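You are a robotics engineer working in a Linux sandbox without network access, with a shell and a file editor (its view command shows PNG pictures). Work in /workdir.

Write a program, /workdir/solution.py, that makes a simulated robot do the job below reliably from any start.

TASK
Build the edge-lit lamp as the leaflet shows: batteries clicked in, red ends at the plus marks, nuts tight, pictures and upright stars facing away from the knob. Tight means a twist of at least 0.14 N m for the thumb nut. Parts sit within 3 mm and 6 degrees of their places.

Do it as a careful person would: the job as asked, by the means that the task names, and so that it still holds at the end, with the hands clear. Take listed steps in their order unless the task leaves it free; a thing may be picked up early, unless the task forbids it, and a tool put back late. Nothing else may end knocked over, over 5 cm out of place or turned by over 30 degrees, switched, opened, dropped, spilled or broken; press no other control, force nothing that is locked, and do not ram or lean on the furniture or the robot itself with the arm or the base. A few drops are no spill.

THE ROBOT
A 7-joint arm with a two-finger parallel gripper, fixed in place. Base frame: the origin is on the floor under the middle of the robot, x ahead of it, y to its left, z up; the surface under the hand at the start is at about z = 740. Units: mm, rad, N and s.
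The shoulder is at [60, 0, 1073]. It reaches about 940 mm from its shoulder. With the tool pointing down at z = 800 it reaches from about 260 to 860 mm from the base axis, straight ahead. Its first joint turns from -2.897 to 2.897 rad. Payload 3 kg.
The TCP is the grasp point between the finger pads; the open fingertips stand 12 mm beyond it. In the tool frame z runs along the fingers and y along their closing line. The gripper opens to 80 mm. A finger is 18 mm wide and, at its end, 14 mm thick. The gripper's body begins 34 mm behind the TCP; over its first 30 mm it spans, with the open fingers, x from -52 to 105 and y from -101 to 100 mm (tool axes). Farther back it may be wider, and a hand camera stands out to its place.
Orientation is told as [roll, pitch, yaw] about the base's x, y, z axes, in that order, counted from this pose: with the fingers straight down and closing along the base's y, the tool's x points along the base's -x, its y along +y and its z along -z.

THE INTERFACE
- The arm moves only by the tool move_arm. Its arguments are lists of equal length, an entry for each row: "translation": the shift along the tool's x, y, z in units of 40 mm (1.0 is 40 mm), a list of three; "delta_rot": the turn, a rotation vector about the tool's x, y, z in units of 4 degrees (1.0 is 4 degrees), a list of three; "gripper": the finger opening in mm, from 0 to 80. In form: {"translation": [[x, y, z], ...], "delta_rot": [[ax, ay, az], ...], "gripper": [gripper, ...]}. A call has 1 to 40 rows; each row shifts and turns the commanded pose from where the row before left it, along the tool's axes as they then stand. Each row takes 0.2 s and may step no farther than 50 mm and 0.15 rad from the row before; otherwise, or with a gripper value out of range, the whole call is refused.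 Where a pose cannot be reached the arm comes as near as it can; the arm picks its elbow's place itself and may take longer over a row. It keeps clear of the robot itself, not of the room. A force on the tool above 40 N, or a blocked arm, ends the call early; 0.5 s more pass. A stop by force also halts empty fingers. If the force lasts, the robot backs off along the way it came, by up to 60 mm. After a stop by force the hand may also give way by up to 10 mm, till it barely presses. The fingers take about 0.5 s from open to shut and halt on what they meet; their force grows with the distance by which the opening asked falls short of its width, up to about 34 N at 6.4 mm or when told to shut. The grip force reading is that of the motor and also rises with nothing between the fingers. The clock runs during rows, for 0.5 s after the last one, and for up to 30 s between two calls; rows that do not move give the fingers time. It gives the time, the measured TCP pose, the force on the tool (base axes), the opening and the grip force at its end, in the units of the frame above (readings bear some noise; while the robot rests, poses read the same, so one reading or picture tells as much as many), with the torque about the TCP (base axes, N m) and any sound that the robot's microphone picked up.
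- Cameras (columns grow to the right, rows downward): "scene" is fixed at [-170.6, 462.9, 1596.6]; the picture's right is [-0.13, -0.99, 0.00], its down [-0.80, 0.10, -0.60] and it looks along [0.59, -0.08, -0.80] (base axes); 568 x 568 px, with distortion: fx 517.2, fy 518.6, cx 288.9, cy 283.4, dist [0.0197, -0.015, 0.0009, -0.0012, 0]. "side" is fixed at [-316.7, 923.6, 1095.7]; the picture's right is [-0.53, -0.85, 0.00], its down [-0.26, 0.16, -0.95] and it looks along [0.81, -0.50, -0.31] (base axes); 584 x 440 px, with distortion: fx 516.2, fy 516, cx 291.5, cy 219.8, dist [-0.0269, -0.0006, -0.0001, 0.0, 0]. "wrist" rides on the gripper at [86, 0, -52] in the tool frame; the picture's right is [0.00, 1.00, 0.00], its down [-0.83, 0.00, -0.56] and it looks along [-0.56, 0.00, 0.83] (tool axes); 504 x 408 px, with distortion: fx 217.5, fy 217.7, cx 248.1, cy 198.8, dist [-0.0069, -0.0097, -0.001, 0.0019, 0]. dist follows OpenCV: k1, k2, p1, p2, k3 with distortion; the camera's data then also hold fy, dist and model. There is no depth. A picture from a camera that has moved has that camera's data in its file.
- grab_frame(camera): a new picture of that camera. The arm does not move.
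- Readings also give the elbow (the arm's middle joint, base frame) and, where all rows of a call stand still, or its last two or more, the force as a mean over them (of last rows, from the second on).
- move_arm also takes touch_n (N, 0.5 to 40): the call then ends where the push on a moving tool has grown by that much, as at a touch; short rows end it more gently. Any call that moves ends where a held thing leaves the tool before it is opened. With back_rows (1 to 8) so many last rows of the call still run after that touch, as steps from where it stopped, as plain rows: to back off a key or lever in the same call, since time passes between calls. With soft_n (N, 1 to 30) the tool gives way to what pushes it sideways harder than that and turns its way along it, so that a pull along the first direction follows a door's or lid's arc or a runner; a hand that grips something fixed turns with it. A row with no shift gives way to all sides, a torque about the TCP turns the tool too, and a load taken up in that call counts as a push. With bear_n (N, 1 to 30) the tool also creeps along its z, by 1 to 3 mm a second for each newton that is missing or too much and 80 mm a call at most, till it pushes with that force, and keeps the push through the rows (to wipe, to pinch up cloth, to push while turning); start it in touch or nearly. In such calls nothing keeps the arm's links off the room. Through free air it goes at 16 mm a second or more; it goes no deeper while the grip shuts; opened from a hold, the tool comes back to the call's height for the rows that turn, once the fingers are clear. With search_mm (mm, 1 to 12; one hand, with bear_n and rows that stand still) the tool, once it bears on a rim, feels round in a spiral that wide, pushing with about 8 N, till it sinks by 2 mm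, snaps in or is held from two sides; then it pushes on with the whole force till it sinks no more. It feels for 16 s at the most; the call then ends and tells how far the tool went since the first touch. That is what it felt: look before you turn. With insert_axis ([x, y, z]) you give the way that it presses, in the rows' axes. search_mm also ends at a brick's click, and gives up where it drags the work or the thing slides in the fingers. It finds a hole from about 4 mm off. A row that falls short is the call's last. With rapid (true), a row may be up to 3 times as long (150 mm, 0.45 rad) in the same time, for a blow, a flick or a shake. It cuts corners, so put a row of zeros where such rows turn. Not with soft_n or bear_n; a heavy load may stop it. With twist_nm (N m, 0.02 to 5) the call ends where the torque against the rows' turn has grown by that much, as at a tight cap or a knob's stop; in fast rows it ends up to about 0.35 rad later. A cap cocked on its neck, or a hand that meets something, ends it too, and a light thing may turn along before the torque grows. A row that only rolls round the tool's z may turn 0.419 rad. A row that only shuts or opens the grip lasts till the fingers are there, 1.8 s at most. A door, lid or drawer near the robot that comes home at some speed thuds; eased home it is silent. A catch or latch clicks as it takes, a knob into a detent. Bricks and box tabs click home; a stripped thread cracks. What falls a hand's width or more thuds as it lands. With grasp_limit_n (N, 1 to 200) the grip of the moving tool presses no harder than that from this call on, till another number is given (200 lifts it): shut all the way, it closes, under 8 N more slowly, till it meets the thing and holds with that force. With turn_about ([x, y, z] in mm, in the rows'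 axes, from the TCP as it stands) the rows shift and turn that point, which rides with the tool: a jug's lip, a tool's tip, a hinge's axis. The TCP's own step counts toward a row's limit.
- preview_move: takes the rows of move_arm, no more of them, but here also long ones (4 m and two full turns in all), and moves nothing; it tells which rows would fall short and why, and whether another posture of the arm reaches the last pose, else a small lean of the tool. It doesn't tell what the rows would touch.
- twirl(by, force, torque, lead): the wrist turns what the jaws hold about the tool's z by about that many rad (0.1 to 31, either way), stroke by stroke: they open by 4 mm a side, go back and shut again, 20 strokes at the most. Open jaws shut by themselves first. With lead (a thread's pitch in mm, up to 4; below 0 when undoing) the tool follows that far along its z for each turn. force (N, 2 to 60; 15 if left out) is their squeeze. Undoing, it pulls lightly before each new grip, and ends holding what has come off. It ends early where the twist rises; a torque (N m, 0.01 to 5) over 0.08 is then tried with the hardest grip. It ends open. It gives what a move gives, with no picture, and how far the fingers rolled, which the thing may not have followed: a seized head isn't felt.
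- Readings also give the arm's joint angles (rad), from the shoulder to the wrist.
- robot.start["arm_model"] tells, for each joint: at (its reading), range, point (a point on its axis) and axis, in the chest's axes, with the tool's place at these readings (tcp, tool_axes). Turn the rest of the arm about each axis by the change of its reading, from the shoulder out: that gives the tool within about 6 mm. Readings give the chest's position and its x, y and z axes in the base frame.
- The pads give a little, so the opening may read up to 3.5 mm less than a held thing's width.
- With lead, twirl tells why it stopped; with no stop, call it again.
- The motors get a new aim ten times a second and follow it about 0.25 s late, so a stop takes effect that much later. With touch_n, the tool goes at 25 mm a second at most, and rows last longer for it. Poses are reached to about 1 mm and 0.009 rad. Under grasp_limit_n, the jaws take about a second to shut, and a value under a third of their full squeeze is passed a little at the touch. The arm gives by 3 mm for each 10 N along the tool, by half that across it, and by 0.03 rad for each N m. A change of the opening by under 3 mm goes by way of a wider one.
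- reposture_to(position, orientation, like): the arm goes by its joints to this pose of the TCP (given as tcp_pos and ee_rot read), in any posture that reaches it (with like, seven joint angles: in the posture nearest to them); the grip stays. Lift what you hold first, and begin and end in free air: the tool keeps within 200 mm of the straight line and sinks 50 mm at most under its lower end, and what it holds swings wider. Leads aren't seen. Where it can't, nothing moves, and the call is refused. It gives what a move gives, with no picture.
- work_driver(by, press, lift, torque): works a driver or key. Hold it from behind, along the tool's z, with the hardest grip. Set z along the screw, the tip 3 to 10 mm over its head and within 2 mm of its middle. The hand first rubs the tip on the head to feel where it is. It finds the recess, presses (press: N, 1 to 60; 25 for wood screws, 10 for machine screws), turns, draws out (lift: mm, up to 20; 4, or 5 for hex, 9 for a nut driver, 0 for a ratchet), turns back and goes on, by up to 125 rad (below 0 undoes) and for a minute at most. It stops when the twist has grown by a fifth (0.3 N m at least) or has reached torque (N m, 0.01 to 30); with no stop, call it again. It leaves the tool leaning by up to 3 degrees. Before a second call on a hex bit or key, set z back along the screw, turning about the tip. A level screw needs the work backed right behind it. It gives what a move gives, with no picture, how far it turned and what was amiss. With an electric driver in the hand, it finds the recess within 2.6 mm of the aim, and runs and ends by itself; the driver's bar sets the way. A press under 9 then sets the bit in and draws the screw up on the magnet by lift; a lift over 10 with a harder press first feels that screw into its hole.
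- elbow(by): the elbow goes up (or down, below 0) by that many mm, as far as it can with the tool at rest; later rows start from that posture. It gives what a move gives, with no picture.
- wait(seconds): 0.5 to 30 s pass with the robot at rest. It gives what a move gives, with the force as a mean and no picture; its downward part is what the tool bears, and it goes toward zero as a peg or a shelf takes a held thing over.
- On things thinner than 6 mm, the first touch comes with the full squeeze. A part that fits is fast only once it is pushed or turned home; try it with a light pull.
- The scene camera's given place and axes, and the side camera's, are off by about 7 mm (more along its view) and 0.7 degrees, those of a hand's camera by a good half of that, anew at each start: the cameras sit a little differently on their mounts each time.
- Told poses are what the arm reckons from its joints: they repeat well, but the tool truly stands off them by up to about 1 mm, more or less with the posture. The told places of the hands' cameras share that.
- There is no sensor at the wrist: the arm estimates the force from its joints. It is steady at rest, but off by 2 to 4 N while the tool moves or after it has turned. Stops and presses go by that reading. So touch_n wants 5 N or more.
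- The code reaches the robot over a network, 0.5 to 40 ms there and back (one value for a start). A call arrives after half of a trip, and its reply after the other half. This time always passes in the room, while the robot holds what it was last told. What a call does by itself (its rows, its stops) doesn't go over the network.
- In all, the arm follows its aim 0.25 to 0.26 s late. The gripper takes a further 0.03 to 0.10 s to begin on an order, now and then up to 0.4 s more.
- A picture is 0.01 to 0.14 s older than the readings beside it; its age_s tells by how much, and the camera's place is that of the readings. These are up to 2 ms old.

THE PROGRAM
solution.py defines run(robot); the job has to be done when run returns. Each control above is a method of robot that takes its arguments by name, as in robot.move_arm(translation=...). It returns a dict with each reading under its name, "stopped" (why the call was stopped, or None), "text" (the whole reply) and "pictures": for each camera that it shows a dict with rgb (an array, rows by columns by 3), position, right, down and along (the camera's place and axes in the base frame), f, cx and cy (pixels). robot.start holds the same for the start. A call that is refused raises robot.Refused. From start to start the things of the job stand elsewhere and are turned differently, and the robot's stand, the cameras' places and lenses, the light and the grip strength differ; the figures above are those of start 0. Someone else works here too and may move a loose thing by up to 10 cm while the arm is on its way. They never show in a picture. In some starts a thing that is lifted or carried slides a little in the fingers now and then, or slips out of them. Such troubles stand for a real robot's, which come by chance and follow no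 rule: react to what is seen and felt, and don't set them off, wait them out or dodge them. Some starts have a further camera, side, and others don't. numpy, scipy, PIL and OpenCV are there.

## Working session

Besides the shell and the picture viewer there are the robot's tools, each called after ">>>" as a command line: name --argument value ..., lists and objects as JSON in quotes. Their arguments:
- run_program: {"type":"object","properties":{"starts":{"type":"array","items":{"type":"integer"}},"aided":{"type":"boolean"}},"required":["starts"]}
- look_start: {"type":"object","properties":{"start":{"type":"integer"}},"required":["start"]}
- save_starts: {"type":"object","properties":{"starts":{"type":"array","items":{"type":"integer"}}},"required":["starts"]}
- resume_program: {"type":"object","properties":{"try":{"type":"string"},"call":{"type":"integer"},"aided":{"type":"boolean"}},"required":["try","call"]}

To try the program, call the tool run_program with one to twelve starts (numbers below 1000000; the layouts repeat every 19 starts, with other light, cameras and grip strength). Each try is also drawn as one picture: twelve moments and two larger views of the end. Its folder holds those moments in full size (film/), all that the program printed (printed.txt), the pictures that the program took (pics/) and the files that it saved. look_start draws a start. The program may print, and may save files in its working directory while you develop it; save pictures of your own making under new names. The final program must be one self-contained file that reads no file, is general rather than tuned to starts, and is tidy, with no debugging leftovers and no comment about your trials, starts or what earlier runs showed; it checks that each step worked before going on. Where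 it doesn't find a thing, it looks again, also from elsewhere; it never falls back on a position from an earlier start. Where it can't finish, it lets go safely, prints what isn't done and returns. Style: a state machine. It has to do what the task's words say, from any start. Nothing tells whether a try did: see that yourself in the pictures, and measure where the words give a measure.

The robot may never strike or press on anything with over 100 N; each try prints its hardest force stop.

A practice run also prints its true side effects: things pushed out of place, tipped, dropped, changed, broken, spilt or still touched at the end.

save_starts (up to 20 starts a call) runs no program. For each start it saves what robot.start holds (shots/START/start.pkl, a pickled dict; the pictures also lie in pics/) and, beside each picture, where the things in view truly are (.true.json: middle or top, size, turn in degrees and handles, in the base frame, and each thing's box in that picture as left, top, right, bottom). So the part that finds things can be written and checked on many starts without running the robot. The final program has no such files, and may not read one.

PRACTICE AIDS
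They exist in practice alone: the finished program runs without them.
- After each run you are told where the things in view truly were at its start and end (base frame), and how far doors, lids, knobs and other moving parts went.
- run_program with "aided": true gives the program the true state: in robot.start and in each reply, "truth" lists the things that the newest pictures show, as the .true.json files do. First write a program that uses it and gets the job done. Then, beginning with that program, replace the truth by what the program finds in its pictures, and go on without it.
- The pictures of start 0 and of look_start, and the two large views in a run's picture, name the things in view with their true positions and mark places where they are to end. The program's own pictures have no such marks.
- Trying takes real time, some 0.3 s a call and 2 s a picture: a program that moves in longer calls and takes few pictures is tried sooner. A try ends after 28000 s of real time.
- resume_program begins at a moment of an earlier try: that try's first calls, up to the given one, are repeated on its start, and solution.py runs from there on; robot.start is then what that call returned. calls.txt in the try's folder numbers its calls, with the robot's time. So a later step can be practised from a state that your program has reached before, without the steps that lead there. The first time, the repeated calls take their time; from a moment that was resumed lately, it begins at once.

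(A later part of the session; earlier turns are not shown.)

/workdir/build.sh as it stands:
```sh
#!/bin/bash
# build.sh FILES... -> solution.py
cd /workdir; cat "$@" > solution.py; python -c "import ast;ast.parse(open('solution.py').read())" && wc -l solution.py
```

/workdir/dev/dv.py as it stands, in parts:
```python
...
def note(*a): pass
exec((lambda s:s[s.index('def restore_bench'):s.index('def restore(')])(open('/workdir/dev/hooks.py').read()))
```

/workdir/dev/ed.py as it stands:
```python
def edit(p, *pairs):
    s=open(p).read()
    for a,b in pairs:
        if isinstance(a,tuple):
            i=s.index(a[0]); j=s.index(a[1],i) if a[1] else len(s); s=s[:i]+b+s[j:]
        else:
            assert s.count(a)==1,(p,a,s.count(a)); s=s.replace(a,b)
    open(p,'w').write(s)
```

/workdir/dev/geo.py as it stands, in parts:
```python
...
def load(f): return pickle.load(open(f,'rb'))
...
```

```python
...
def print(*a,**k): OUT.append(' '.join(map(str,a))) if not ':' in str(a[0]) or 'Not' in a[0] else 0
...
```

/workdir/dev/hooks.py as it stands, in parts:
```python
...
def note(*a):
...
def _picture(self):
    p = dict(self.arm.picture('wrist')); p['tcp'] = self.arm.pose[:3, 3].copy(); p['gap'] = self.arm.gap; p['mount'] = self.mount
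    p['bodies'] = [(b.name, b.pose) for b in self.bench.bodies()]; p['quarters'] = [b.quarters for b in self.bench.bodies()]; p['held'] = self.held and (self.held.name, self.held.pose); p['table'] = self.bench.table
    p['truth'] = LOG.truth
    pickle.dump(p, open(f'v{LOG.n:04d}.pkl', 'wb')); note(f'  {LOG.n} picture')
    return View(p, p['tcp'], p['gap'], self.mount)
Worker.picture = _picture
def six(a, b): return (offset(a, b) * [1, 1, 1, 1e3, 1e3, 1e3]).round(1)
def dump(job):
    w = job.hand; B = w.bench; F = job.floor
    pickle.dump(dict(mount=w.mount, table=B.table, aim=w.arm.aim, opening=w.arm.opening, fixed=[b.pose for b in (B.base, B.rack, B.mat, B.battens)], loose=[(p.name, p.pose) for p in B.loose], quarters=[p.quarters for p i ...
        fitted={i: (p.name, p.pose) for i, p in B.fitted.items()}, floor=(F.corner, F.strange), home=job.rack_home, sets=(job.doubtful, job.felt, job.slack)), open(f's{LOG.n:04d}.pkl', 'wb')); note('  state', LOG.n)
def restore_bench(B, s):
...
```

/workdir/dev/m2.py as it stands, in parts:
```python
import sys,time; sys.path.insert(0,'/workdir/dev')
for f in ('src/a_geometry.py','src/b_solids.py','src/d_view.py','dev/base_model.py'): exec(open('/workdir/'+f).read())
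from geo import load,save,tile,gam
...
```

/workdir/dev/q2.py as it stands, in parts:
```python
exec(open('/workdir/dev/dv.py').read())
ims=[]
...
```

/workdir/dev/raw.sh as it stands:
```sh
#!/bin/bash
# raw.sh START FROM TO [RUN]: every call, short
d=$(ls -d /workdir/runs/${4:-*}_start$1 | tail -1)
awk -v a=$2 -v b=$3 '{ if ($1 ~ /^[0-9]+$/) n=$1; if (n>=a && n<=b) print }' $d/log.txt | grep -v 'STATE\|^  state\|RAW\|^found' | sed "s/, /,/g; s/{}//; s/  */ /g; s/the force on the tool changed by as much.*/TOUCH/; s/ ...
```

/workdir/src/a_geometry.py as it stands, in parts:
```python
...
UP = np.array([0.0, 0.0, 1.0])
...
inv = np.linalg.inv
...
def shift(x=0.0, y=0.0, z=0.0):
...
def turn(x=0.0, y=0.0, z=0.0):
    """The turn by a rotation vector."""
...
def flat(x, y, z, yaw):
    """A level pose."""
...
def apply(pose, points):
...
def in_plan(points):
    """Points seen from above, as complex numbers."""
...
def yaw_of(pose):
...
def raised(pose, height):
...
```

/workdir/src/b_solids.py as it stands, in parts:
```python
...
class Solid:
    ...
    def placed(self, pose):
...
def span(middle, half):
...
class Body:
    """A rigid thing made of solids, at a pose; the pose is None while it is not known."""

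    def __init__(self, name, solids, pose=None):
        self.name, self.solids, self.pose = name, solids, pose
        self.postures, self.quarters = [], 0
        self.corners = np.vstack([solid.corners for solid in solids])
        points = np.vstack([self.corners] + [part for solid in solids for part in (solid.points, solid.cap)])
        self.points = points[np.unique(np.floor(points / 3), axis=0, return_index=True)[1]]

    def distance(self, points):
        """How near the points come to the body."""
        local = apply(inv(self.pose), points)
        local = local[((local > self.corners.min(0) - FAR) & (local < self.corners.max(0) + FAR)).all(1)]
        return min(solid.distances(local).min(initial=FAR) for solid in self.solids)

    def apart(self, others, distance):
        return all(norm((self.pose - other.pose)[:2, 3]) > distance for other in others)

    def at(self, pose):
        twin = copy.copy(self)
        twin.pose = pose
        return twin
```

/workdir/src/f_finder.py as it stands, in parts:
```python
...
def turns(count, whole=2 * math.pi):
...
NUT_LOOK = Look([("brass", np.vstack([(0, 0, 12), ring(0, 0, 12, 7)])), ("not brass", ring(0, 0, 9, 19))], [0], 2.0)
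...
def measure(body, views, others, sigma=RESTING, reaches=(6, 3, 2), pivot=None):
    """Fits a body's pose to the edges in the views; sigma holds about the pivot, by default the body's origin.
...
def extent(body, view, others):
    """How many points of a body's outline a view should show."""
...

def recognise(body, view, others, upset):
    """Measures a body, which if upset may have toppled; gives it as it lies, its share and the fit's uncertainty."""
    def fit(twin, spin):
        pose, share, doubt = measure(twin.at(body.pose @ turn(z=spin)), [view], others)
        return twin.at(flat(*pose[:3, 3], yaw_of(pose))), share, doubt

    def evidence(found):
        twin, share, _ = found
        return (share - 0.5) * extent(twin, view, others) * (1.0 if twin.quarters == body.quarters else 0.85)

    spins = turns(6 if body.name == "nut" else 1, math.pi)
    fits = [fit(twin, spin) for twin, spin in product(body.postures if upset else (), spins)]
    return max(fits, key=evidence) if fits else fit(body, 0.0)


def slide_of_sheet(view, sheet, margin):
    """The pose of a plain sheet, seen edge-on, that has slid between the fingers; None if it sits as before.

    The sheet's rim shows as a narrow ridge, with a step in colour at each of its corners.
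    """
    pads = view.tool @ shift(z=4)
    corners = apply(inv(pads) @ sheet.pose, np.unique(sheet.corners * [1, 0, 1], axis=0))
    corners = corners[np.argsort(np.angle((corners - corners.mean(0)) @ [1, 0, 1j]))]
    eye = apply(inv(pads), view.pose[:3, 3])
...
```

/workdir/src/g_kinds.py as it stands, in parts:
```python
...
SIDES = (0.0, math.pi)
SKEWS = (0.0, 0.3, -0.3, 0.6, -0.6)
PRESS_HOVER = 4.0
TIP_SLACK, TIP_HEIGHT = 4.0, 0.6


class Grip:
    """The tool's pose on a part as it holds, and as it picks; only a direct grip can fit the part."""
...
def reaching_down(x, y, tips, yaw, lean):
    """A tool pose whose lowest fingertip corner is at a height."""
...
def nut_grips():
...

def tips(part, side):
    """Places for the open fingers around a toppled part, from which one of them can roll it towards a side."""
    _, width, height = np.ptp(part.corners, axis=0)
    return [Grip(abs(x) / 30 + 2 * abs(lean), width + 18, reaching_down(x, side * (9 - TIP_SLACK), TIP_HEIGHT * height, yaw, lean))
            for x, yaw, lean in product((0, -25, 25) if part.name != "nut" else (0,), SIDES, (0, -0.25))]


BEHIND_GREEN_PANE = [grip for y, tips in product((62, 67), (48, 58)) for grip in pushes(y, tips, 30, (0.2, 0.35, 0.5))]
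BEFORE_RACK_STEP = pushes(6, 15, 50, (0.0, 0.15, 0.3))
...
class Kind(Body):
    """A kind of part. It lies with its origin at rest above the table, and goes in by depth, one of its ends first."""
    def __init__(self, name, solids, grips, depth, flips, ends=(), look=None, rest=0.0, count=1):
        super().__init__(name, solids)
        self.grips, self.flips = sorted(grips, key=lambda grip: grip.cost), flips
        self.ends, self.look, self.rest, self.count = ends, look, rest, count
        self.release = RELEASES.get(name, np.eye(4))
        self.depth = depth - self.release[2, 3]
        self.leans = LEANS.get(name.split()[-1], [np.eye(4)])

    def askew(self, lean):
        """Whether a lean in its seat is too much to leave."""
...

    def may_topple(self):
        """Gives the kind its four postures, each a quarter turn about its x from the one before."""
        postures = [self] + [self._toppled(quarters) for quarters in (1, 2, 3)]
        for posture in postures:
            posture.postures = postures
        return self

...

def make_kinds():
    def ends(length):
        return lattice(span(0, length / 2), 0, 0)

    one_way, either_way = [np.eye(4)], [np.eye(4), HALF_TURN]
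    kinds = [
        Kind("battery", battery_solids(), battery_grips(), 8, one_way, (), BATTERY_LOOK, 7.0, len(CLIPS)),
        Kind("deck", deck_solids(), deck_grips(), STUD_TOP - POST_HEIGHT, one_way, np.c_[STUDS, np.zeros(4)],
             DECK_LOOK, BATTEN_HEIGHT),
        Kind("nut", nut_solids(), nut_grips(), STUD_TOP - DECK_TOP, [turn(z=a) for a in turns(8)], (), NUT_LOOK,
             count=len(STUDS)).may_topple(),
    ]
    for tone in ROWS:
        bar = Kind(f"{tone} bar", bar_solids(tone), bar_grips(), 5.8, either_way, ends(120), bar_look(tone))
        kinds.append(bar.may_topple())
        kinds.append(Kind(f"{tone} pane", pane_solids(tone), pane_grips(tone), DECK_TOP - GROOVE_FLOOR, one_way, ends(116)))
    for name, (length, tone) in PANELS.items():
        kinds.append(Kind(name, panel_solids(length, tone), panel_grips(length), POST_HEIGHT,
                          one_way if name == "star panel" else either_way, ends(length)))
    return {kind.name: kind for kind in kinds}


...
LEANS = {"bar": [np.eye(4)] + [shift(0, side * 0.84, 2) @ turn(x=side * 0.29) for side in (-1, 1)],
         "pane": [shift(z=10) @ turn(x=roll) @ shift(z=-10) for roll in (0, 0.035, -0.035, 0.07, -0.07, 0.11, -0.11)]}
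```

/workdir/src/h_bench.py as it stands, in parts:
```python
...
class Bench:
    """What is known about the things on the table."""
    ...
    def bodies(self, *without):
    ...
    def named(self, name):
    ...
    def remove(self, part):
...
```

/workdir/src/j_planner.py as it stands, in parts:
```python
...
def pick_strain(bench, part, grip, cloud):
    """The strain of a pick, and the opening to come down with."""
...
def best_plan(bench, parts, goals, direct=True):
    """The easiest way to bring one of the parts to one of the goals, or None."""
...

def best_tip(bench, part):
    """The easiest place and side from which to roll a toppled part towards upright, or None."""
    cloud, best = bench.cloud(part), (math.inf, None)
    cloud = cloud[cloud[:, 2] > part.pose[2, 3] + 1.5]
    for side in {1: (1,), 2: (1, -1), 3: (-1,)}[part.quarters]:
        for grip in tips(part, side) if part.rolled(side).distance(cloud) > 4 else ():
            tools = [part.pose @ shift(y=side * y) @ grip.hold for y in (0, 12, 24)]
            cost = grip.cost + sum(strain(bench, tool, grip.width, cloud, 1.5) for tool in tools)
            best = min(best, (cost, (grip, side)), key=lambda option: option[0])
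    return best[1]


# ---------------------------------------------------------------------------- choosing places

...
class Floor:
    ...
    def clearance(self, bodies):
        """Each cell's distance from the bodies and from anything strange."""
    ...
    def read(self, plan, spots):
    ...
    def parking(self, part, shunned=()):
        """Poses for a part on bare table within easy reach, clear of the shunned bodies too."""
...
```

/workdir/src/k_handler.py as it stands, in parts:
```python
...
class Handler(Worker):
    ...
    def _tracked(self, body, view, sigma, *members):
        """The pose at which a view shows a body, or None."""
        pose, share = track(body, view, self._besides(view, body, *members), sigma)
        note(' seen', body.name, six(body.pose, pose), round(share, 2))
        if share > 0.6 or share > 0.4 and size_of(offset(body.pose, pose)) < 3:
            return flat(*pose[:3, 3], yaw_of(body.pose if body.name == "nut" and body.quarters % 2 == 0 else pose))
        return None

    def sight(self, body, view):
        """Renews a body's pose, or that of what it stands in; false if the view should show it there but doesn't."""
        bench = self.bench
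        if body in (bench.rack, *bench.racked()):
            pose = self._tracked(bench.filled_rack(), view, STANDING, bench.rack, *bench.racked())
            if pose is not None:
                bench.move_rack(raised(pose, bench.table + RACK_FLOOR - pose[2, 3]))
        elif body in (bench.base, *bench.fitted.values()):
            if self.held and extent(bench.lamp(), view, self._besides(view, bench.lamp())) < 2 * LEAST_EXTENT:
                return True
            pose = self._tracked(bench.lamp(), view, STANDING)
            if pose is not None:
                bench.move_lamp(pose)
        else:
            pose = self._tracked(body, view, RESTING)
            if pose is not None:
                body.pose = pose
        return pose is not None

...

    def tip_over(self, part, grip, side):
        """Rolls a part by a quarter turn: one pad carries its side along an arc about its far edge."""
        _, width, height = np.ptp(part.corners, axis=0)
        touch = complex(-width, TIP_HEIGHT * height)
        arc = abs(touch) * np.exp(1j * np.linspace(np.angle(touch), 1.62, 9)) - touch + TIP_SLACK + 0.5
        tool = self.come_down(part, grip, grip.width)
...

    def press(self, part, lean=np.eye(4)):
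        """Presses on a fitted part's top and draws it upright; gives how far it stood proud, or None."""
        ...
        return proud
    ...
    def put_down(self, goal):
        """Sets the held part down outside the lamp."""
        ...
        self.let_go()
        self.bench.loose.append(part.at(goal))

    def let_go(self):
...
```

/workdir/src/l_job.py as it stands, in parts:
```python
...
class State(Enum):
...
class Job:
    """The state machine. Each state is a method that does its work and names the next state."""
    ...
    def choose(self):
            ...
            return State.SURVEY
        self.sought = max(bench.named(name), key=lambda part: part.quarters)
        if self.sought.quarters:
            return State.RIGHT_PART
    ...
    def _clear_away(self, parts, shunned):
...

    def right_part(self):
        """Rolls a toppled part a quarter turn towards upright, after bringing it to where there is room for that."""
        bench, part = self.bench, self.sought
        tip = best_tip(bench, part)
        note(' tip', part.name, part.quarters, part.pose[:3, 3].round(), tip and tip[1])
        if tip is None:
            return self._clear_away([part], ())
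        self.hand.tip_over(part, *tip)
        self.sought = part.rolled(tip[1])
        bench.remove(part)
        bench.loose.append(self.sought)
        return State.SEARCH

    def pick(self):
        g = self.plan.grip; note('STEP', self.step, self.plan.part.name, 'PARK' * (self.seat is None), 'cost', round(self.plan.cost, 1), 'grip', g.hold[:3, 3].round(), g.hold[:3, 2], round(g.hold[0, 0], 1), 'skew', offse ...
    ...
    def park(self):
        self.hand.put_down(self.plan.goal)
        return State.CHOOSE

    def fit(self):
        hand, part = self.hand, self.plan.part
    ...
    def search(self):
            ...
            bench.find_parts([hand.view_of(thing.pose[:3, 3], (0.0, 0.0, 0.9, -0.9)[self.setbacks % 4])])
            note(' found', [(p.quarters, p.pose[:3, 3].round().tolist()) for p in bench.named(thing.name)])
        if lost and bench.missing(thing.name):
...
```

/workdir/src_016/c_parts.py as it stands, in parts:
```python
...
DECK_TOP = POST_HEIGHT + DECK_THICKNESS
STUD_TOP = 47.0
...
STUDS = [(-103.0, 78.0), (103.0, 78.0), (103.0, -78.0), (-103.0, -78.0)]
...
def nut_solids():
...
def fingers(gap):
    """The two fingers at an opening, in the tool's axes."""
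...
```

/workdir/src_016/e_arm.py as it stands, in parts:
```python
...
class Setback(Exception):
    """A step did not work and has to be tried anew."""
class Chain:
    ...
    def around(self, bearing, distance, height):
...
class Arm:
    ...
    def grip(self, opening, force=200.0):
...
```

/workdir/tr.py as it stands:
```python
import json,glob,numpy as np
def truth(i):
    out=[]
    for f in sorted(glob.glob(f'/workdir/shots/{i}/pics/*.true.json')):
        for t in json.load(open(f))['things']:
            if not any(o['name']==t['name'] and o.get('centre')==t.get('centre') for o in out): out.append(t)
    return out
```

```bash
cd /workdir && python - <<'E'
exec(open('dev/ed.py').read())
edit('src/b_solids.py',("        self.postures, self.quarters = [], 0\n",""),
('''    """A rigid thing made of solids, at a pose; the pose is None while it is not known."""
''','''    """A rigid thing made of solids, at a pose; the pose is None while it is not known."""

    # A part that can topple has several postures; each but the upright one names the next on the way to upright.
    postures, better = (), None
'''))
edit('src/g_kinds.py',
("TIP_SLACK, TIP_HEIGHT = 4.0, 0.6\n",""),
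(("def tips(part, side):","BEHIND_GREEN_PANE ="),""),
(("    def may_topple(self):","def make_kinds"),'''    def posture(self, roll, better, turning, spins, slack=0.0):
        """Adds a way of lying. With the turning grips, the part can be set down within a slack of the better one."""
        low, high = apply(roll, self.corners).min(0), apply(roll, self.corners).max(0)
        place, (length, width, _) = shift(*(low + high) / [-2, -2, np.inf] - low * UP) @ roll, high - low
        plain = [Grip(abs(x) / 60 + 2 * abs(lean) + 8 * abs(skew), width, reaching_down(x, 0, 2, yaw, lean), skew, False)
                 for x, yaw, lean, skew in product({0, *span(0, length // 60 * 14), *span(0, length // 60 * 24)},
                                                   SIDES, (0, 0.2, -0.2, -0.4, -0.62), SKEWS)]
        twin = Kind(self.name, [solid.placed(place) for solid in self.solids], turning(place) + plain, 0, self.flips,
                    look=self.look)
        twin.place, twin.better, twin.spins, twin.slack = place, better, turns(spins), slack
        self.postures = twin.postures = self.postures or [self]
        self.postures.append(twin)
        return twin

    def turned(self, spot):
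        """The poses in which to let go of a toppled part, so that it comes to lie in the better posture at a spot."""
        poses = [spot @ turn(x=self.slack) @ self.better.place @ flip @ inv(self.place) for flip in self.flips[:2]]
        return [raised(pose, spot[2, 3] - apply(pose, self.corners)[:, 2].min()) for pose in poses]

    def settled(self, pose):
        """The part as it comes to lie when let go at a pose."""
        if self.better is None or pose[2, 2] > 0.9:
            return self.at(pose)
        level = max((pose @ self.place @ flip @ inv(self.better.place) for flip in self.flips[:2]), key=lambda p: p[2, 2])
        return self.better.at(flat(*level[:2, 3], apply(pose, self.corners)[:, 2].min(), yaw_of(level)))


def with_bar_postures(bar):
    """The hand can't roll near the table, so a toppled bar is stood on its end and laid down anew."""
    def at_ends(width, sides, place=np.eye(4)):
        return [Grip(0.75 + lean, width, place @ reaching_down(48 * math.cos(yaw), 0, 2, yaw, lean))
                for yaw, lean in product(sides, (-0.75, -0.62))]

    standing = bar.posture(turn(y=-math.pi / 2), bar, lambda place: at_ends(14, [0.0], place), 2)
    bar.posture(turn(x=math.pi / 2), standing, lambda _: at_ends(18, SIDES), 2)
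    bar.posture(turn(x=math.pi), standing, lambda _: at_ends(14, SIDES), 1)
    return bar


def with_nut_postures(nut):
    """A toppled nut is turned about the line of the grip, by most of a quarter turn at a time."""
    def across(height):
        tools = [reaching_down(0, 0, 1.2, side * math.pi / 2, lean) for side, lean in product((1, -1), (-0.78, 0.49))]
        return [Grip(0, 21, shift(y=tool[1, 2] * (tool[2, 3] - height) / tool[2, 2]) @ tool) for tool in tools]

    on_side = nut.posture(turn(x=math.pi / 2), nut, lambda _: across(10.6), 12, 0.3)
    nut.posture(turn(x=math.pi), on_side, lambda _: across(8.0), 1, 0.3)
    return nut


'''),
("        self.leans = LEANS.get(name.split()[-1], [np.eye(4)])\n","        self.leans = LEANS.get(name.split()[-1], [np.eye(4)])\n        self.place, self.spins, self.slack = np.eye(4), [0.0], 0.0\n"),
('''        Kind("nut", nut_solids(), nut_grips(), STUD_TOP - DECK_TOP, [turn(z=a) for a in turns(8)], (), NUT_LOOK,
             count=len(STUDS)).may_topple(),
''','''        with_nut_postures(Kind("nut", nut_solids(), nut_grips(), STUD_TOP - DECK_TOP, [turn(z=a) for a in turns(8)],
                               (), NUT_LOOK, count=len(STUDS))),
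'''),
("kinds.append(bar.may_topple())","kinds.append(with_bar_postures(bar))"),
("for flip in self.flips[:2]]\n        return [raised","for flip in self.flips]\n        return [raised"),
("for flip in self.flips[:2]), key","for flip in self.flips), key"),
("turning(place) + plain, 0, self.flips,\n                    look=self.look)","turning(place) + plain, 0,\n                    [np.eye(4)] if slack else self.flips, look=self.look)"))
edit('src/f_finder.py',
(("def recognise(body","def slide_of_sheet"),'''def recognise(body, view, others, upset):
    """Measures a body, which if upset may lie in any posture; gives it as it lies, its share and the uncertainty."""
    def fit(twin, spin):
        pose, share, doubt = measure(twin.at(body.pose @ turn(z=spin)), [view], others)
        twin = twin.at(flat(*pose[:3, 3], yaw_of(pose)))
        return twin, share, doubt

    def evidence(found):
        twin, share, _ = found
        return (share - 0.5) * extent(twin, view, others) * (1.0 if twin.lies_like(body) else 0.85)

    fits = [fit(twin, spin) for twin in body.postures if upset for spin in twin.spins]
    return max(fits, key=evidence) if fits else fit(body, 0.0)


'''))
edit('src/g_kinds.py',('''    def turned(self, spot):''','''    def lies_like(self, other):
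        return self.solids is other.solids and (len(self.spins) == 1 or self.pose[:3, 0] @ other.pose[:3, 0] > 0.9)

    def turned(self, spot):'''))
edit('src/j_planner.py',(("def best_tip(","# ---------------------------------------------------------------------------- choosing places"),'''def can_take(bench, part, cloud):
    return any(grip.direct and pick_strain(bench, part, grip, cloud)[0] < 2 for grip in part.grips)


'''))
edit('src/k_handler.py',
(("    def tip_over(","    def press("),""),
('''yaw_of(body.pose if body.name == "nut" and body.quarters % 2 == 0 else pose))''','''yaw_of(body.pose if body.name == "nut" and len(body.spins) == 1 else pose))'''),
('''            if pose is not None:
                body.pose = pose
''','''            if pose is not None:
                body.pose = pose
            if body.postures and body.name in bench.upset:
                twin, share, _ = recognise(body, view, bench.bodies(body), True)
                note(' posture', [p.solids for p in body.postures].index(twin.solids), round(share, 2), six(body.pose, twin.pose))
                if share > 0.6 and not twin.lies_like(body):
                    bench.remove(body)
                    bench.loose.append(twin)
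                    return False
'''),
("        self.bench.loose.append(part.at(goal))\n","        self.bench.loose.append(part.settled(goal))\n"))
edit('src/l_job.py',
("key=lambda part: part.quarters)\n        if self.sought.quarters:","key=lambda part: part.better is not None)\n        if self.sought.better:"),
(("    def right_part(self):","    def pick(self):"),'''    def right_part(self):
        """Plans to set a toppled part down in a better posture, or else to bring it where there is room for that."""
        bench, part = self.bench, self.sought
        better, cloud = part.better, bench.cloud(part)
        spots = [spot for spot in self.floor.parking(better)
                 if all(can_take(bench, better.at(spot @ turn(z=side)), cloud) for side in SIDES)]
        self.plan, self.seat = best_plan(bench, [part], [goal for spot in spots for goal in part.turned(spot)]), None
        note(' right', [p.solids for p in part.postures].index(part.solids), len(spots), bool(self.plan))
        return State.PICK if self.plan else self._clear_away([part], ())

'''),
('''        self.hand.put_down(self.plan.goal)
        return State.CHOOSE
''','''        self.hand.put_down(self.plan.goal)
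        self.sought = self.bench.loose[-1]
        return State.SEARCH if self.plan.part.better else State.CHOOSE
'''),
("[(p.quarters, p.pose[:3, 3].round().tolist()) for p in bench.named(thing.name)]","[(qi(p), p.pose[:3, 3].round().tolist(), round(yaw_of(p.pose), 1)) for p in bench.named(thing.name)]"),
)
edit('dev/hooks.py',("quarters=[p.quarters for p in B.loose]","quarters=[qi(p) for p in B.loose]"),("[b.quarters for b in self.bench.bodies()]","[qi(b) for b in self.bench.bodies()]"),
("def six(a, b)","def qi(p): return [q.solids for q in p.postures].index(p.solids) if p.postures else 0\ndef six(a, b)"))
s=open('dev/dv.py').read()+"def qi(p): return [q.solids for q in p.postures].index(p.solids) if p.postures else 0\n"; open('dev/dv.py','w').write(s)
E
cat > dev/q3.py <<'E'
# offline righting plans
exec(open('/workdir/dev/dv.py').read())
class R:
    class Refused(Exception): pass
    def __init__(s,i): s.start=load(f'/workdir/shots/{i}/start.pkl')
for st in (40,43,38,39,41,42,44):
  for name in ('green bar','nut'):
    job=Job(R(st%19)); B=job.bench; fs=sorted(glob.glob(f'/workdir/runs/016_start{st}/s0*.pkl'))
    S=[s for s in map(load,fs) if any(n==name for n,_ in s['loose'])]; s=S[min(len(S)-1,12 if name=='nut' else 3)]; job.floor=restore_bench(B,s); o=[]
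    for q in ((2,3) if name!='nut' else (2,)):
        job.floor=restore_bench(B,s); p=B.named(name)[0]; B.remove(p); p=p.postures[q].at(p.pose); B.loose.append(p); t0=time.time()
        for k in range(6):
            if not p.better: break
            job.sought=p
            try: job.right_part()
            except Setback as e: o.append('!'+str(e)); break
            g=job.plan; B.remove(p); n=p.settled(g.goal); B.loose.append(n); T0,T1=p.pose@g.grip.pick,g.goal@g.grip.hold
            o.append(f'{qi(p)}>{qi(n)} c{g.cost:.1f} l{math.asin(T0[2,0]):.2f}>{math.asin(T1[2,0]):.2f} tips{apply(T1,fingers(20).corners)[:,2].min()-B.table:.0f} z{n.pose[2,3]-B.table:.0f}'); p=n
        o.append(f'|{time.time()-t0:.0f}s|')
    print(st,name,*o)
E
python dev/q3.py
```

```text
40 green bar 2>2 c0.0 l-0.00>0.00 tips2 z0 2>2 c0.0 l0.75>0.75 tips2 z0 2>2 c0.0 l0.75>0.75 tips2 z0 2>2 c0.0 l0.75>0.75 tips2 z0 2>2 c0.0 l0.75>0.75 tips2 z0 2>2 c0.0 l0.75>0.75 tips2 z0 |2s| 3>3 c0.0 l-0.00>0.00 tips2 z0 3>3 c0.0 l0.75>0.75 tips2 z0 3>3 c0.0 l0.75>0.75 tips2 z0 3>3 c0.0 l0.75>0.75 tips2 z0 3>3 c0.0 l0.75>0.75 tips2 z0 3>3 c0.0 l0.75>0.75 tips2 z0 |2s|
40 nut 2>1 c0.6 l-0.49>0.78 tips3 z0 1>0 c0.6 l0.78>-0.49 tips2 z0 |1s|
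43 green bar 2>2 c0.0 l0.75>0.75 tips2 z0 2>2 c0.0 l0.75>0.75 tips2 z0 2>2 c0.0 l0.75>0.75 tips2 z0 2>2 c0.0 l0.75>0.75 tips2 z0 2>2 c0.0 l0.75>0.75 tips2 z0 2>2 c0.0 l0.75>0.75 tips2 z0 |2s| 3>3 c0.0 l0.75>0.75 tips2 z0 3>3 c0.0 l0.75>0.75 tips2 z0 3>3 c0.0 l0.75>0.75 tips2 z0 3>3 c0.0 l0.75>0.75 tips2 z0 3>3 c0.0 l0.75>0.75 tips2 z0 3>3 c0.0 l0.75>0.75 tips2 z0 |2s|
43 nut 2>1 c0.2 l-0.49>0.78 tips3 z0 1>1 c0.0 l0.78>0.78 tips1 z0 1>1 c0.0 l0.78>0.78 tips1 z0 1>1 c0.0 l0.78>0.78 tips1 z0 1>1 c0.0 l0.78>0.78 tips1 z0 1>1 c0.0 l0.78>0.78 tips1 z0 |3s|
38 green bar 2>2 c0.0 l0.75>0.75 tips2 z0 2>2 c0.0 l0.75>0.75 tips2 z0 2>2 c0.0 l0.75>0.75 tips2 z0 2>2 c0.0 l0.75>0.75 tips2 z0 2>2 c0.0 l0.75>0.75 tips2 z0 2>2 c0.0 l0.75>0.75 tips2 z0 |2s| 3>3 c0.0 l0.75>0.75 tips2 z0 3>3 c0.0 l0.75>0.75 tips2 z0 3>3 c0.0 l0.75>0.75 tips2 z0 3>3 c0.0 l0.75>0.75 tips2 z0 3>3 c0.0 l0.75>0.75 tips2 z0 3>3 c0.0 l0.75>0.75 tips2 z0 |2s|
38 nut 2>1 c0.5 l-0.49>0.78 tips3 z0 1>1 c1.7 l0.78>0.78 tips1 z0 1>1 c2.2 l0.78>0.78 tips1 z0 1>1 c2.2 l0.78>0.78 tips1 z0 1>1 c2.2 l0.78>0.78 tips1 z0 1>1 c2.2 l0.78>0.78 tips1 z0 |5s|
39 green bar 2>2 c0.0 l-0.00>0.00 tips2 z0 2>2 c0.0 l0.00>0.00 tips2 z0 2>2 c0.0 l0.00>0.00 tips2 z0 2>2 c0.0 l0.00>0.00 tips2 z0 2>2 c0.0 l0.00>0.00 tips2 z0 2>2 c0.0 l0.00>0.00 tips2 z0 |2s| 3>3 c0.0 l-0.00>0.00 tips2 z0 3>3 c0.1 l0.75>0.75 tips2 z0 3>3 c0.1 l0.75>0.75 tips2 z0 3>3 c0.1 l0.75>0.75 tips2 z0 3>3 c0.1 l0.75>0.75 tips2 z0 3>3 c0.1 l0.75>0.75 tips2 z0 |2s|
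39 nut 2>2 c0.6 l0.20>0.20 tips2 z0 2>1 c1.0 l-0.49>0.78 tips3 z0 1>1 c0.0 l0.78>0.78 tips1 z0 1>1 c0.0 l0.78>0.78 tips1 z0 1>1 c0.0 l0.78>0.78 tips1 z0 1>1 c0.0 l0.78>0.78 tips1 z0 |2s|
41 green bar 2>2 c0.8 l-0.00>0.00 tips2 z0 2>1 c0.1 l0.62>-0.95 tips93 z0 1>0 c0.5 l-0.82>0.75 tips2 z0 |1s| 3>3 c0.6 l0.00>0.00 tips2 z0 3>3 c0.0 l0.00>0.00 tips2 z0 3>3 c0.0 l0.00>0.00 tips2 z0 3>3 c0.0 l0.00>0.00 tips2 z0 3>3 c0.0 l0.00>0.00 tips2 z0 3>3 c0.0 l0.00>0.00 tips2 z0 |2s|
41 nut 2>2 c0.0 l0.00>0.00 tips2 z0 2>2 c0.0 l0.00>0.00 tips2 z0 2>2 c0.0 l0.00>0.00 tips2 z0 2>2 c0.0 l0.00>0.00 tips2 z0 2>2 c0.0 l0.00>0.00 tips2 z0 2>2 c0.0 l0.00>0.00 tips2 z0 |2s|
42 green bar 2>2 c0.0 l0.75>0.75 tips2 z0 2>2 c0.0 l0.75>0.75 tips2 z0 2>2 c0.0 l0.75>0.75 tips2 z0 2>2 c0.0 l0.75>0.75 tips2 z0 2>2 c0.0 l0.75>0.75 tips2 z0 2>2 c0.0 l0.75>0.75 tips2 z0 |2s| 3>3 c0.0 l0.75>0.75 tips2 z0 3>3 c0.0 l0.75>0.75 tips2 z0 3>3 c0.0 l0.75>0.75 tips2 z0 3>3 c0.0 l0.75>0.75 tips2 z0 3>3 c0.0 l0.75>0.75 tips2 z0 3>3 c0.0 l0.75>0.75 tips2 z0 |2s|
42 nut 2>2 c0.0 l-0.00>0.00 tips2 z0 2>2 c0.0 l0.00>0.00 tips2 z0 2>2 c0.0 l0.00>0.00 tips2 z0 2>2 c0.0 l0.00>0.00 tips2 z0 2>2 c0.0 l0.00>0.00 tips2 z0 2>2 c0.0 l0.00>0.00 tips2 z0 |4s|
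44 green bar 2>2 c0.0 l-0.00>0.00 tips2 z0 2>2 c0.0 l0.00>0.00 tips2 z0 2>2 c0.0 l0.00>0.00 tips2 z0 2>2 c0.0 l0.00>0.00 tips2 z0 2>2 c0.0 l0.00>0.00 tips2 z0 2>2 c0.0 l0.00>0.00 tips2 z0 |2s| 3>3 c0.1 l0.75>0.75 tips2 z0 3>3 c0.1 l0.75>0.75 tips2 z0 3>3 c0.1 l0.75>0.75 tips2 z0 3>3 c0.1 l0.75>0.75 tips2 z0 3>3 c0.1 l0.75>0.75 tips2 z0 3>3 c0.1 l0.75>0.75 tips2 z0 |2s|
44 nut 2>2 c1.0 l-0.00>0.00 tips2 z0 2>2 c0.0 l0.00>0.00 tips2 z0 2>2 c0.0 l0.00>0.00 tips2 z0 2>2 c0.0 l0.00>0.00 tips2 z0 2>2 c0.0 l0.00>0.00 tips2 z0 2>2 c0.0 l0.00>0.00 tips2 z0 |4s|
```

```bash
cd /workdir && cat > dev/q4.py <<'E'
exec(open('/workdir/dev/dv.py').read())
B=Bench(CH); E=np.zeros((0,3)); print(CH.limits.T)
for name,q in (('green bar',1),('green bar',2),('nut',1)):
  K=B.kinds[name].postures[q]; print(name,q)
  for r in (300,400,500,600,700):
    row=''
    for y in turns(16):
        p=K.at(flat(*CH.around(.8,r,740),.8+y)); c=[pick_strain(B,p,g,E)[0] for g in K.grips if g.direct]
        row+=' '+''.join('.' if x>99 else str(min(9,int(x))) for x in c)
    print(r,row)
E
python dev/q4.py
```

```text
[[-2.86 -1.73 -2.86  0.1  -2.86 -0.58 -3.65]
 [ 2.86  1.73  2.86  3.04  2.86  3.12  2.08]]
green bar 1
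300  .. .. .. .. 00 00 00 00 00 00 00 .. .. .. .. ..
400  .. .. 00 00 00 00 00 00 00 00 00 .. .. .. .. ..
500  .. .. 00 00 00 00 00 00 00 00 .. .. .. .. .. ..
600  .. .. 00 00 00 00 00 01 0. 01 .. .. .. .. .. ..
700  .. 0. 00 00 00 01 .. .. .. .. .. .. .. .. .. 0.
green bar 2
300  0.0. 0.0. 0.0. 0000 0000 0000 .0.0 .0.0 .0.0 .0.0 .0.0 0000 0000 0000 0.0. 0.0.
400  0.0. 0.0. 0.00 0000 0000 0000 .000 .0.0 .0.0 .0.0 .000 0000 0000 0000 0.00 0.0.
500  0.0. 0.0. 0000 0000 0000 0000 0000 .0.0 .0.0 .0.0 0000 0000 0000 0000 0000 0.0.
600  ..0. ..0. 0000 0000 0000 0000 0000 ...0 ...0 ...0 0000 0000 0000 0000 0000 ..0.
700  ...0 .... .0.0 .000 0000 0.00 0.0. 0.0. ..0. .... 0.0. 0.00 0000 .000 .0.0 .0.0
nut 1
300  000. 000. 000. .00. .00. .00. 000. 0.00 0.00 0.00 0.00 0..0 0..0 0..0 0.00 000.
400  000. 000. .000 .00. .00. .00. .000 0.00 0.00 0.00 00.0 0..0 0..0 0..0 00.0 000.
500  000. 000. 0000 .00. .00. .00. 0.00 0.00 0.00 0.00 0000 0..0 0..0 0..0 000. 000.
600  000. 000. 0000 .000 .000 .000 0.00 0.00 0.00 0.00 0000 00.0 00.0 00.0 000. 000.
700  000. 0000 00.0 0..0 ...0 ...0 0..0 0.00 0.00 0000 .000 .00. .0.. .0.. .00. 000.
```

```bash
cd /workdir && python - <<'E'
exec(open('dev/ed.py').read())
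s=open('src/j_planner.py').read().rstrip('\n')+'''

    def clearings(self, part, posture):
        """Poses at the most open places of the table, in which a part with that posture could be taken again."""
        bench, poses = self.bench, []
        plan, cloud = self.clearance(bench.bodies(part)), bench.cloud(part)
        distances = np.abs(self.spots - in_plan(bench.chain.shoulder))
        openness = plan * (distances > 340) * (distances < 700)
        for _ in range(6):
            spot = self.spots.flat[openness.argmax()]
            openness[np.abs(self.spots - spot) < 50] = 0
            poses += [flat(spot.real, spot.imag, bench.table, yaw) for yaw in turns(8)
                      if self.read(plan, spot + np.exp(1j * yaw) * in_plan(posture.points[::12])).min() > 12]
        return [pose for pose in poses if can_take(bench, posture.at(pose), cloud)]
'''
open('src/j_planner.py','w').write(s)
edit('src/g_kinds.py',("(length, width, _) = shift","(length, width, height) = shift"),
("width, reaching_down(x, 0, 2, yaw, lean), skew, False)\n","width,\n                      reaching_down(x, 0, max(2, height - 20), yaw, lean), skew, False)\n"))
edit('src/l_job.py',(("        better, cloud = part.better","    def pick(self):"),'''        goals = [goal for spot in self.floor.clearings(part, part.better) for goal in part.turned(spot)]
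        self.seat = None
        self.plan = best_plan(bench, [part], goals) or best_plan(bench, [part], self.floor.clearings(part, part), False)
        note(' right', [p.solids for p in part.postures].index(part.solids), len(goals), bool(self.plan))
        if self.plan is None:
            raise Setback(f"the toppled {part.name} can't be reached")
        return State.PICK

'''))
E
python dev/q3.py | sed 's/tips[0-9]* z0//g'
```

```text
40 green bar 2>1 c0.1 l0.62>-0.95  1>0 c0.0 l-0.82>0.75  |1s| 3>1 c0.1 l0.62>-0.95  1>0 c1.9 l-0.82>0.75  |1s|
40 nut 2>1 c0.2 l-0.49>0.78  1>0 c0.6 l0.78>-0.49  |1s|
43 green bar 2>1 c0.0 l0.75>-0.82  1>0 c0.0 l-0.82>0.75  |1s| 3>1 c0.0 l0.75>-0.82  1>0 c0.0 l-0.82>0.75  |1s|
43 nut 2>1 c0.2 l-0.49>0.78  1>0 c0.1 l0.78>-0.49  |2s|
38 green bar 2>1 c0.0 l0.75>-0.82  1>0 c0.0 l-0.82>0.75  |1s| 3>1 c0.0 l0.75>-0.82  1>0 c0.0 l-0.82>0.75  |1s|
38 nut 2>1 c0.2 l-0.49>0.78  1>0 c0.3 l-0.49>0.78 tips-1 z0 |1s|
39 green bar 2>1 c0.5 l0.62>-0.95  1>0 c0.0 l-0.82>0.75  |1s| 3>1 c1.4 l0.75>-0.82  1>0 c0.0 l-0.82>0.75  |1s|
39 nut 2>2 c0.6 l0.20>0.20  2>1 c1.8 l-0.49>0.78  1>1 c0.0 l0.78>0.78  1>1 c0.0 l0.78>0.78  1>1 c0.0 l0.78>0.78  1>1 c0.0 l0.78>0.78  |9s|
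41 green bar 2>1 c1.8 l0.62>-0.95  1>0 c0.0 l-0.82>0.75  |1s| 3>1 c2.0 l0.62>-0.95  1>0 c0.0 l-0.82>0.75  |1s|
41 nut 2>1 c0.2 l-0.49>0.78  1>0 c0.3 l-0.49>0.78 tips-1 z0 |2s|
42 green bar 2>1 c0.0 l0.75>-0.82  1>0 c0.0 l-0.82>0.75  |1s| 3>3 c0.0 l0.75>0.75  3>3 c0.0 l0.75>0.75  3>3 c0.0 l0.75>0.75  3>3 c0.0 l0.75>0.75  3>3 c0.0 l0.75>0.75  3>3 c0.0 l0.75>0.75  |11s|
42 nut 2>2 c0.0 l0.78>0.78  2>1 c0.2 l-0.49>0.78  1>0 c0.3 l-0.49>0.78 tips-1 z0 |5s|
44 green bar 2>1 c0.0 l0.75>-0.82  1>0 c0.0 l-0.82>0.75  |1s| 3>1 c0.0 l0.75>-0.82  1>0 c0.0 l-0.82>0.75  |1s|
44 nut 2>2 c1.0 l-0.00>0.00  2>1 c0.2 l-0.49>0.78  1>0 c0.3 l-0.49>0.78 tips-1 z0 |4s|
```

```bash
cd /workdir && python - <<'E'
exec(open('dev/ed.py').read())
edit('src/j_planner.py',(("    def clearings(self","        distances = np.abs(self.spots - in_plan(bench.chain.shoulder))\n        openness"),'''    def clearings(self, part, posture):
        """Poses for a part in a posture at the most open places: those in which it could be taken again, and all."""
        bench, poses = self.bench, []
        plan, cloud = self.clearance(bench.bodies(part)), bench.cloud(part)
'''),("        for _ in range(6):\n            spot = self.spots.flat","        for _ in range(9):\n            spot = self.spots.flat"),
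("if can_take(bench, posture.at(pose), cloud)]\n","if can_take(bench, posture.at(pose), cloud)], poses\n"))
edit('src/l_job.py',(("        goals = [goal for spot in self.floor.clearings","        if self.plan is None:\n            raise Setback(f\"the toppled"),'''        choices = [([goal for spot in spots for goal in part.turned(spot)], True)
                   for spots in self.floor.clearings(part, part.better)]
        choices.append((self.floor.clearings(part, part)[0], False))
        self.plan, self.seat = next(filter(None, (best_plan(bench, [part], *choice) for choice in choices)), None), None
        note(' right', qi(part), [len(c[0]) for c in choices], bool(self.plan))
'''))
E
sed -i "s/^for st in .*/def note(*a): o.append(str(a[2]).replace(' ',''))\nfor st in (39,42,46,47,48):/" dev/q3.py; python dev/q3.py | sed 's/tips[0-9]* z0//g'
```

```text
39 green bar [70,144,12] 2>1 c0.5 l0.62>-0.95  [28,28,35] 1>0 c0.0 l-0.82>0.75  |3s| [70,144,12] 3>1 c0.5 l0.62>-0.95  [28,28,35] 1>0 c0.0 l-0.82>0.75  |3s|
39 nut [62,72,64] 2>2 c0.6 l0.20>0.20  [62,72,64] 2>1 c1.8 l-0.49>0.78  [72,72,62] 1>1 c0.0 l0.78>0.78  [72,72,62] 1>1 c0.0 l0.78>0.78  [72,72,62] 1>1 c0.0 l0.78>0.78  [72,72,62] 1>1 c0.0 l0.78>0.78  |16s|
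42 green bar [64,144,29] 2>1 c0.0 l0.75>-0.82  [100,100,32] 1>0 c0.0 l-0.82>0.75  |3s| [64,144,30] 3>1 c0.0 l0.75>-0.82  [100,100,32] 1>0 c0.0 l-0.82>0.75  |4s|
42 nut [52,72,52] 2>2 c0.0 l0.78>0.78  [52,72,52] 2>1 c0.2 l-0.49>0.78  [72,72,52] 1>0 c0.3 l-0.49>0.78 tips-1 z0 |11s|
46 green bar [56,144,46] 2>1 c0.2 l0.75>-0.82  [116,116,28] 1>0 c0.0 l-0.82>0.75  |4s| [56,144,46] 3>1 c0.2 l0.75>-0.82  [116,116,28] 1>0 c0.0 l-0.82>0.75  |4s|
46 nut [68,72,68] 2>2 c2.4 l-0.00>0.00  [68,72,68] 2>1 c0.2 l-0.49>0.78  [72,72,68] 1>0 c0.1 l0.78>-0.49  |6s|
47 green bar [70,144,56] 2>2 c0.0 l-0.00>0.00  [70,144,56] 2>1 c0.0 l0.75>-0.82  [136,136,35] 1>0 c0.0 l-0.82>0.75  |5s| [70,144,56] 3>3 c0.0 l-0.00>0.00  [70,144,56] 3>1 c0.0 l0.75>-0.82  [136,136,35] 1>0 c0.0 l-0.82>0.75  |5s|
47 nut [72,72,72] 2>2 c0.0 l0.00>0.00  [72,72,72] 2>1 c0.2 l-0.49>0.78  [72,72,72] 1>0 c0.2 l0.78>-0.49  |6s|
48 green bar [58,144,14] 2>1 c0.0 l0.75>-0.82  [48,48,29] 1>0 c0.0 l-0.82>0.75  |3s| [58,144,16] 3>1 c0.0 l0.75>-0.82  [48,48,29] 1>1 c0.0 l0.00>0.00  [48,48,29] 1>0 c0.0 l-0.82>0.75  |5s|
48 nut [54,72,54] 2>1 c1.4 l-0.49>0.78  [72,72,54] 1>0 c0.7 l0.78>-0.49  |6s|
```

```bash
cd /workdir && ./build.sh src/[a-z]_*.py dev/hooks.py && cat > dev/n.sh <<'E'
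#!/bin/bash
# n.sh START FROM TO [RUN]: notes only
/workdir/dev/raw.sh "$@" | awk '/^ [0-9]+ /{n=$1; if ($0 !~ /@|stop/) next} {print n":"$0}' | sed 's/ skew.*//; s/\. / /g; s/  */ /g' | cut -c1-120
E
chmod +x dev/n.sh
```

```text
2246 solution.py
```

>>> resume_program --try "016_start40" --call 166

```text
start 40: the program crashed; ended at 620 s after 209 calls; force stops 1, the hardest at 40 N; side effects: none; picture: runs/019_start40/film.png
truly, at the start (base frame, mm): lamp base middle [558.0, 546.0, 769.0], turned -53.0 degrees; green light bar middle [119.0, 637.0, 749.0], turned 132.0 degrees; pink light bar middle [225.0, 608.0, 749.0], turned -28.0 degrees; blue light bar middle [457.0, 456.0, 749.0], turned -32.0 degrees; short panel middle [614.0, 128.0, 763.0], turned -23.0 degrees; short panel middle [632.0, 168.0, 763.0], turned -23.0 degrees; long panel middle [649.0, 209.0, 763.0], turned -23.0 degrees; star panel middle [667.0, 249.0, 763.0], turned -23.0 degrees; green pane middle [684.0, 289.0, 786.0], turned -23.0 degrees; pink pane middle [702.0, 330.0, 805.0], turned -23.0 degrees; blue pane middle [719.0, 370.0, 822.0], turned -23.0 degrees; slotted deck middle [342.0, 720.0, 773.0], turned -55.0 degrees; battery middle [740.0, 455.0, 747.0], turned 150.0 degrees; battery middle [260.0, 476.0, 747.0], turned -66.0 degrees; battery middle [385.0, 399.0, 747.0], turned -128.0 degrees; thumb nut middle [368.0, 446.0, 747.0], turned -64.0 degrees
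truly, at the end (base frame, mm): lamp base middle [513.0, 526.0, 769.0], turned -43.0 degrees; green light bar middle [486.0, 497.0, 760.0], turned 137.0 degrees; pink light bar middle [504.0, 517.0, 760.0], turned 137.0 degrees; blue light bar middle [523.0, 537.0, 760.0], turned 137.0 degrees; short panel middle [614.0, 128.0, 763.0], turned -23.0 degrees; short panel middle [632.0, 168.0, 763.0], turned -23.0 degrees; long panel middle [649.0, 209.0, 763.0], turned -23.0 degrees; star panel middle [667.0, 249.0, 763.0], turned -23.0 degrees; green pane middle [684.0, 289.0, 786.0], turned -23.0 degrees; pink pane middle [702.0, 330.0, 805.0], turned -23.0 degrees; blue pane middle [719.0, 370.0, 822.0], turned -23.0 degrees; slotted deck middle [342.0, 720.0, 773.0], turned -55.0 degrees; battery middle [740.0, 455.0, 747.0], turned 150.0 degrees; battery middle [503.0, 601.0, 762.0], turned -43.0 degrees; battery middle [545.0, 562.0, 762.0], turned -43.0 degrees; thumb nut middle [368.0, 446.0, 747.0], turned -64.0 degrees
PICK: the green bar is not where it was
PICK: the green bar is not where it was
PARK: the green bar slipped out of the fingers
PICK: the green bar is not where it was
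PRESS: the green bar does not sit in its place
PICK: the battery is not where it was
dev time cap
```

```bash
cd /workdir && dev/n.sh 40 0 900 | head -70
```

```text
:restored /workdir/runs/016_start40/s0219.pkl
:STEP 2 green bar cost 0.4 grip [ 0 0 20.] [ 0 0 -1.] -1.0
222: seen green bar [ 0.5 -8.9 0 0 -0 -1.6] 0.28
222:SETBACK the green bar is not where it was
227: found []
249:STEP 2 green bar cost 0.4 grip [ 0 0 20.] [ 0 0 -1.] -1.0
252: seen green bar [ 0.8 -0.7 0 -0.1 0.2 4.1] 0.22
252:SETBACK the green bar is not where it was
257: found [(2,[250.0,618.0,739.0],-1.6)]
257: right 2 [68,144,42] True
257:STEP 2 green bar PARK cost 0.0 grip [ 0 0 14.] [ 0 0 -1.] -1.0
260: seen green bar [ 0.2 -0.5 -0.1 -0.1 -0.8 -0.7] 0.96
260: posture 2 0.96 [ 0 -0 -0 0 0 -0.1]
266: 266 repo 0 [194.0,631.5,816.4] [-0.002,0.0,2.134] F[1.1,2.0,2.1] g0.0/27.7 stopped:the held thing left the tool; th
266:SETBACK the green bar slipped out of the fingers
278: right 2 [72,144,42] True
278:STEP 2 green bar PARK cost 0.0 grip [-48 0 17.] [ 0.68 -0 -0.73] 0.7
281: seen green bar [ 0.6 0.7 0.1 0.1 -0.2 3 ] 1.0
281: posture 2 1.0 [-0 -0 0.1 0 0 0 ]
302: right 2 [66,144,38] True
302:STEP 2 green bar PARK cost 0.6 grip [48 0 17.] [-0.68 0 -0.73] -0.7
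305: seen green bar [0 0 0 0 0 0.] 0.0
305: posture 2 0.0 [ 0 0 0 0 -0 3141.6]
305:SETBACK the green bar is not where it was
310: found [(3,[108.0,588.0,739.0],0.8)]
310: right 3 [66,144,42] True
310:STEP 2 green bar PARK cost 0.0 grip [48 0 17.] [-0.68 0 -0.73] -0.7
313: seen green bar [-0.2 0.6 -0 0.1 0.1 1 ] 1.0
313: posture 3 1.0 [-0 -0 0 0 0 -0.2]
322: 322 m 7 {6} [178.9,616.6,847.6] [-0.002,-0.824,-2.356] F[0.6,-1.9,0.7] g13.5/35.8 @ 7:TOUCH
328: found [(1,[172.0,611.0,740.0],0.7)]
328: right 1 [104,104,33] True
328:STEP 2 green bar PARK cost 0.0 grip [ -8 0 108.] [ 0.73 0 -0.68] -0.7
331: seen green bar [-0.5 -1 -0 -0.2 -0.4 5.5] 0.97
331: posture 1 0.97 [-0 0 -0 0 0 0.6]
340: 340 m 7 {6} [88.8,655.1,759.8] [0.001,0.752,-3.137] F[-1.9,2.8,3.5] g12.7/35.9 @ 6:TOUCH
346: found [(0,[159.0,655.0,740.0],0.0)]
346:STEP 2 green bar cost 0.4 grip [ 0 0 20.] [ 0 0 -1.] -1.0
349: seen green bar [ 0.3 -0.2 -0.7 -1.9 -1.1 -0.1] 0.96
349: posture 0 0.96 [ 0 -0 -0.3 0 0 -0.1]
357: seen base [-0.4 0.2 0.2 -0.3 0 -0.4] 0.92
357: held [-0.1 0 0.3 1.3 -9 1.2] 0.95
359: entered [-0.7 -0.3 0.3 -1.6 5.9 -2.3]
360: short -0.4
366: seen base [ 0 2 0.1 -0.2 0.1 3 ] 0.94
366: SEATED green bar [ -0 -0.3 4.6 301.9 5.2 1.1] 0.64
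369: seen base [-0.1 0.2 0.1 -0.1 -0.4 0.5] 0.89
372: PROUD green bar 3.1983676828353964
372:SETBACK the green bar does not sit in its place
377: seen base [ 0 -0.1 -0 -0.2 0 -0.2] 0.95
380: seen base [-0.2 -0.1 0.1 0.1 -0.4 0.1] 0.9
382: 382 m 12 {10} [484.0,493.9,780.5] [0.002,-0.005,0.817] F[0.8,-2.7,2.5] g0.0/0.5 stops so far:1,the hardest at 40 N 
383: 383 m 4 [484.3,493.3,810.5] [0.002,-0.005,0.817] F[0.1,1.2,-2.5] g0.0/0.1 stops so far:1,the hardest at 40 N
383: PROUD green bar 0.09836768283537367
383:STEP 3 battery cost 1.5 grip [0 0 5.] [ 0 0 -1.] 1.0
384: 384 m 1 [484.3,493.6,813.3] [0.002,-0.005,0.817] F[-2.0,2.4,-0.6] g0.0/0.0 stops so far:1,the hardest at 40 N
385: 385 repo 0 [385.5,397.9,813.3] [-0.002,-0.003,0.888] F[0.5,-1.1,0.6] g0.0/0.1 stops so far:1,the hardest at 40 N
386: 386 m 3 [385.4,397.8,796.4] [-0.002,-0.001,0.888] F[0.2,-0.1,0.2] g0.0/0.0 stops so far:1,the hardest at 40 N
387: seen battery [0 0 0 0 0 0.] 0.0
387:SETBACK the battery is not where it was
388: 388 m 2 GRIP [385.4,397.8,796.4] [-0.002,-0.002,0.897] F[0.8,0.2,-0.2] g11.9/0.0 stops so far:1,the hardest at 40 N
389: 389 m 3 [384.9,397.3,825.6] [-0.002,-0.002,0.897] F[1.2,0.0,-1.4] g11.9/0.1 stops so far:1,the hardest at 40 N
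390: 390 repo 0 [411.6,429.4,935.9] [-0.003,0.298,0.887] F[1.0,0.7,1.3] g11.9/0.0 stops so far:1,the hardest at 40 N
391: 391 m 2 [411.5,429.1,935.4] [-0.003,0.298,0.887] F[0.2,0.0,0.0] g11.9/0.0 stops so far:1,the hardest at 40 N
392: found [(0,[260.0,475.0,747.0],-1.2),(0,[740.0,454.0,747.0],2.6),(0,[404.0,445.0,747.0],-2.3)]
392:STEP 3 battery cost 1.5 grip [0 0 5.] [ 0 0 -1.] 1.0
393: 393 repo 0 [260.0,475.4,814.0] [-0.002,0.0,1.976] F[-0.7,-2.1,3.4] g11.9/0.2 stops so far:1,the hardest at 40 N
394: 394 m 3 [260.4,475.1,796.8] [0.0,0.002,1.974] F[0.7,-2.4,4.9] g11.9/0.1 stops so far:1,the hardest at 40 N
395: seen battery [-0.3 -0.2 -0.1 -0 -0.1 3.5] 0.8
396: 396 m 5 [259.9,474.6,773.3] [0.0,0.0,1.983] F[-0.5,-2.9,5.1] g28.1/0.1 stops so far:1,the hardest at 40 N
```

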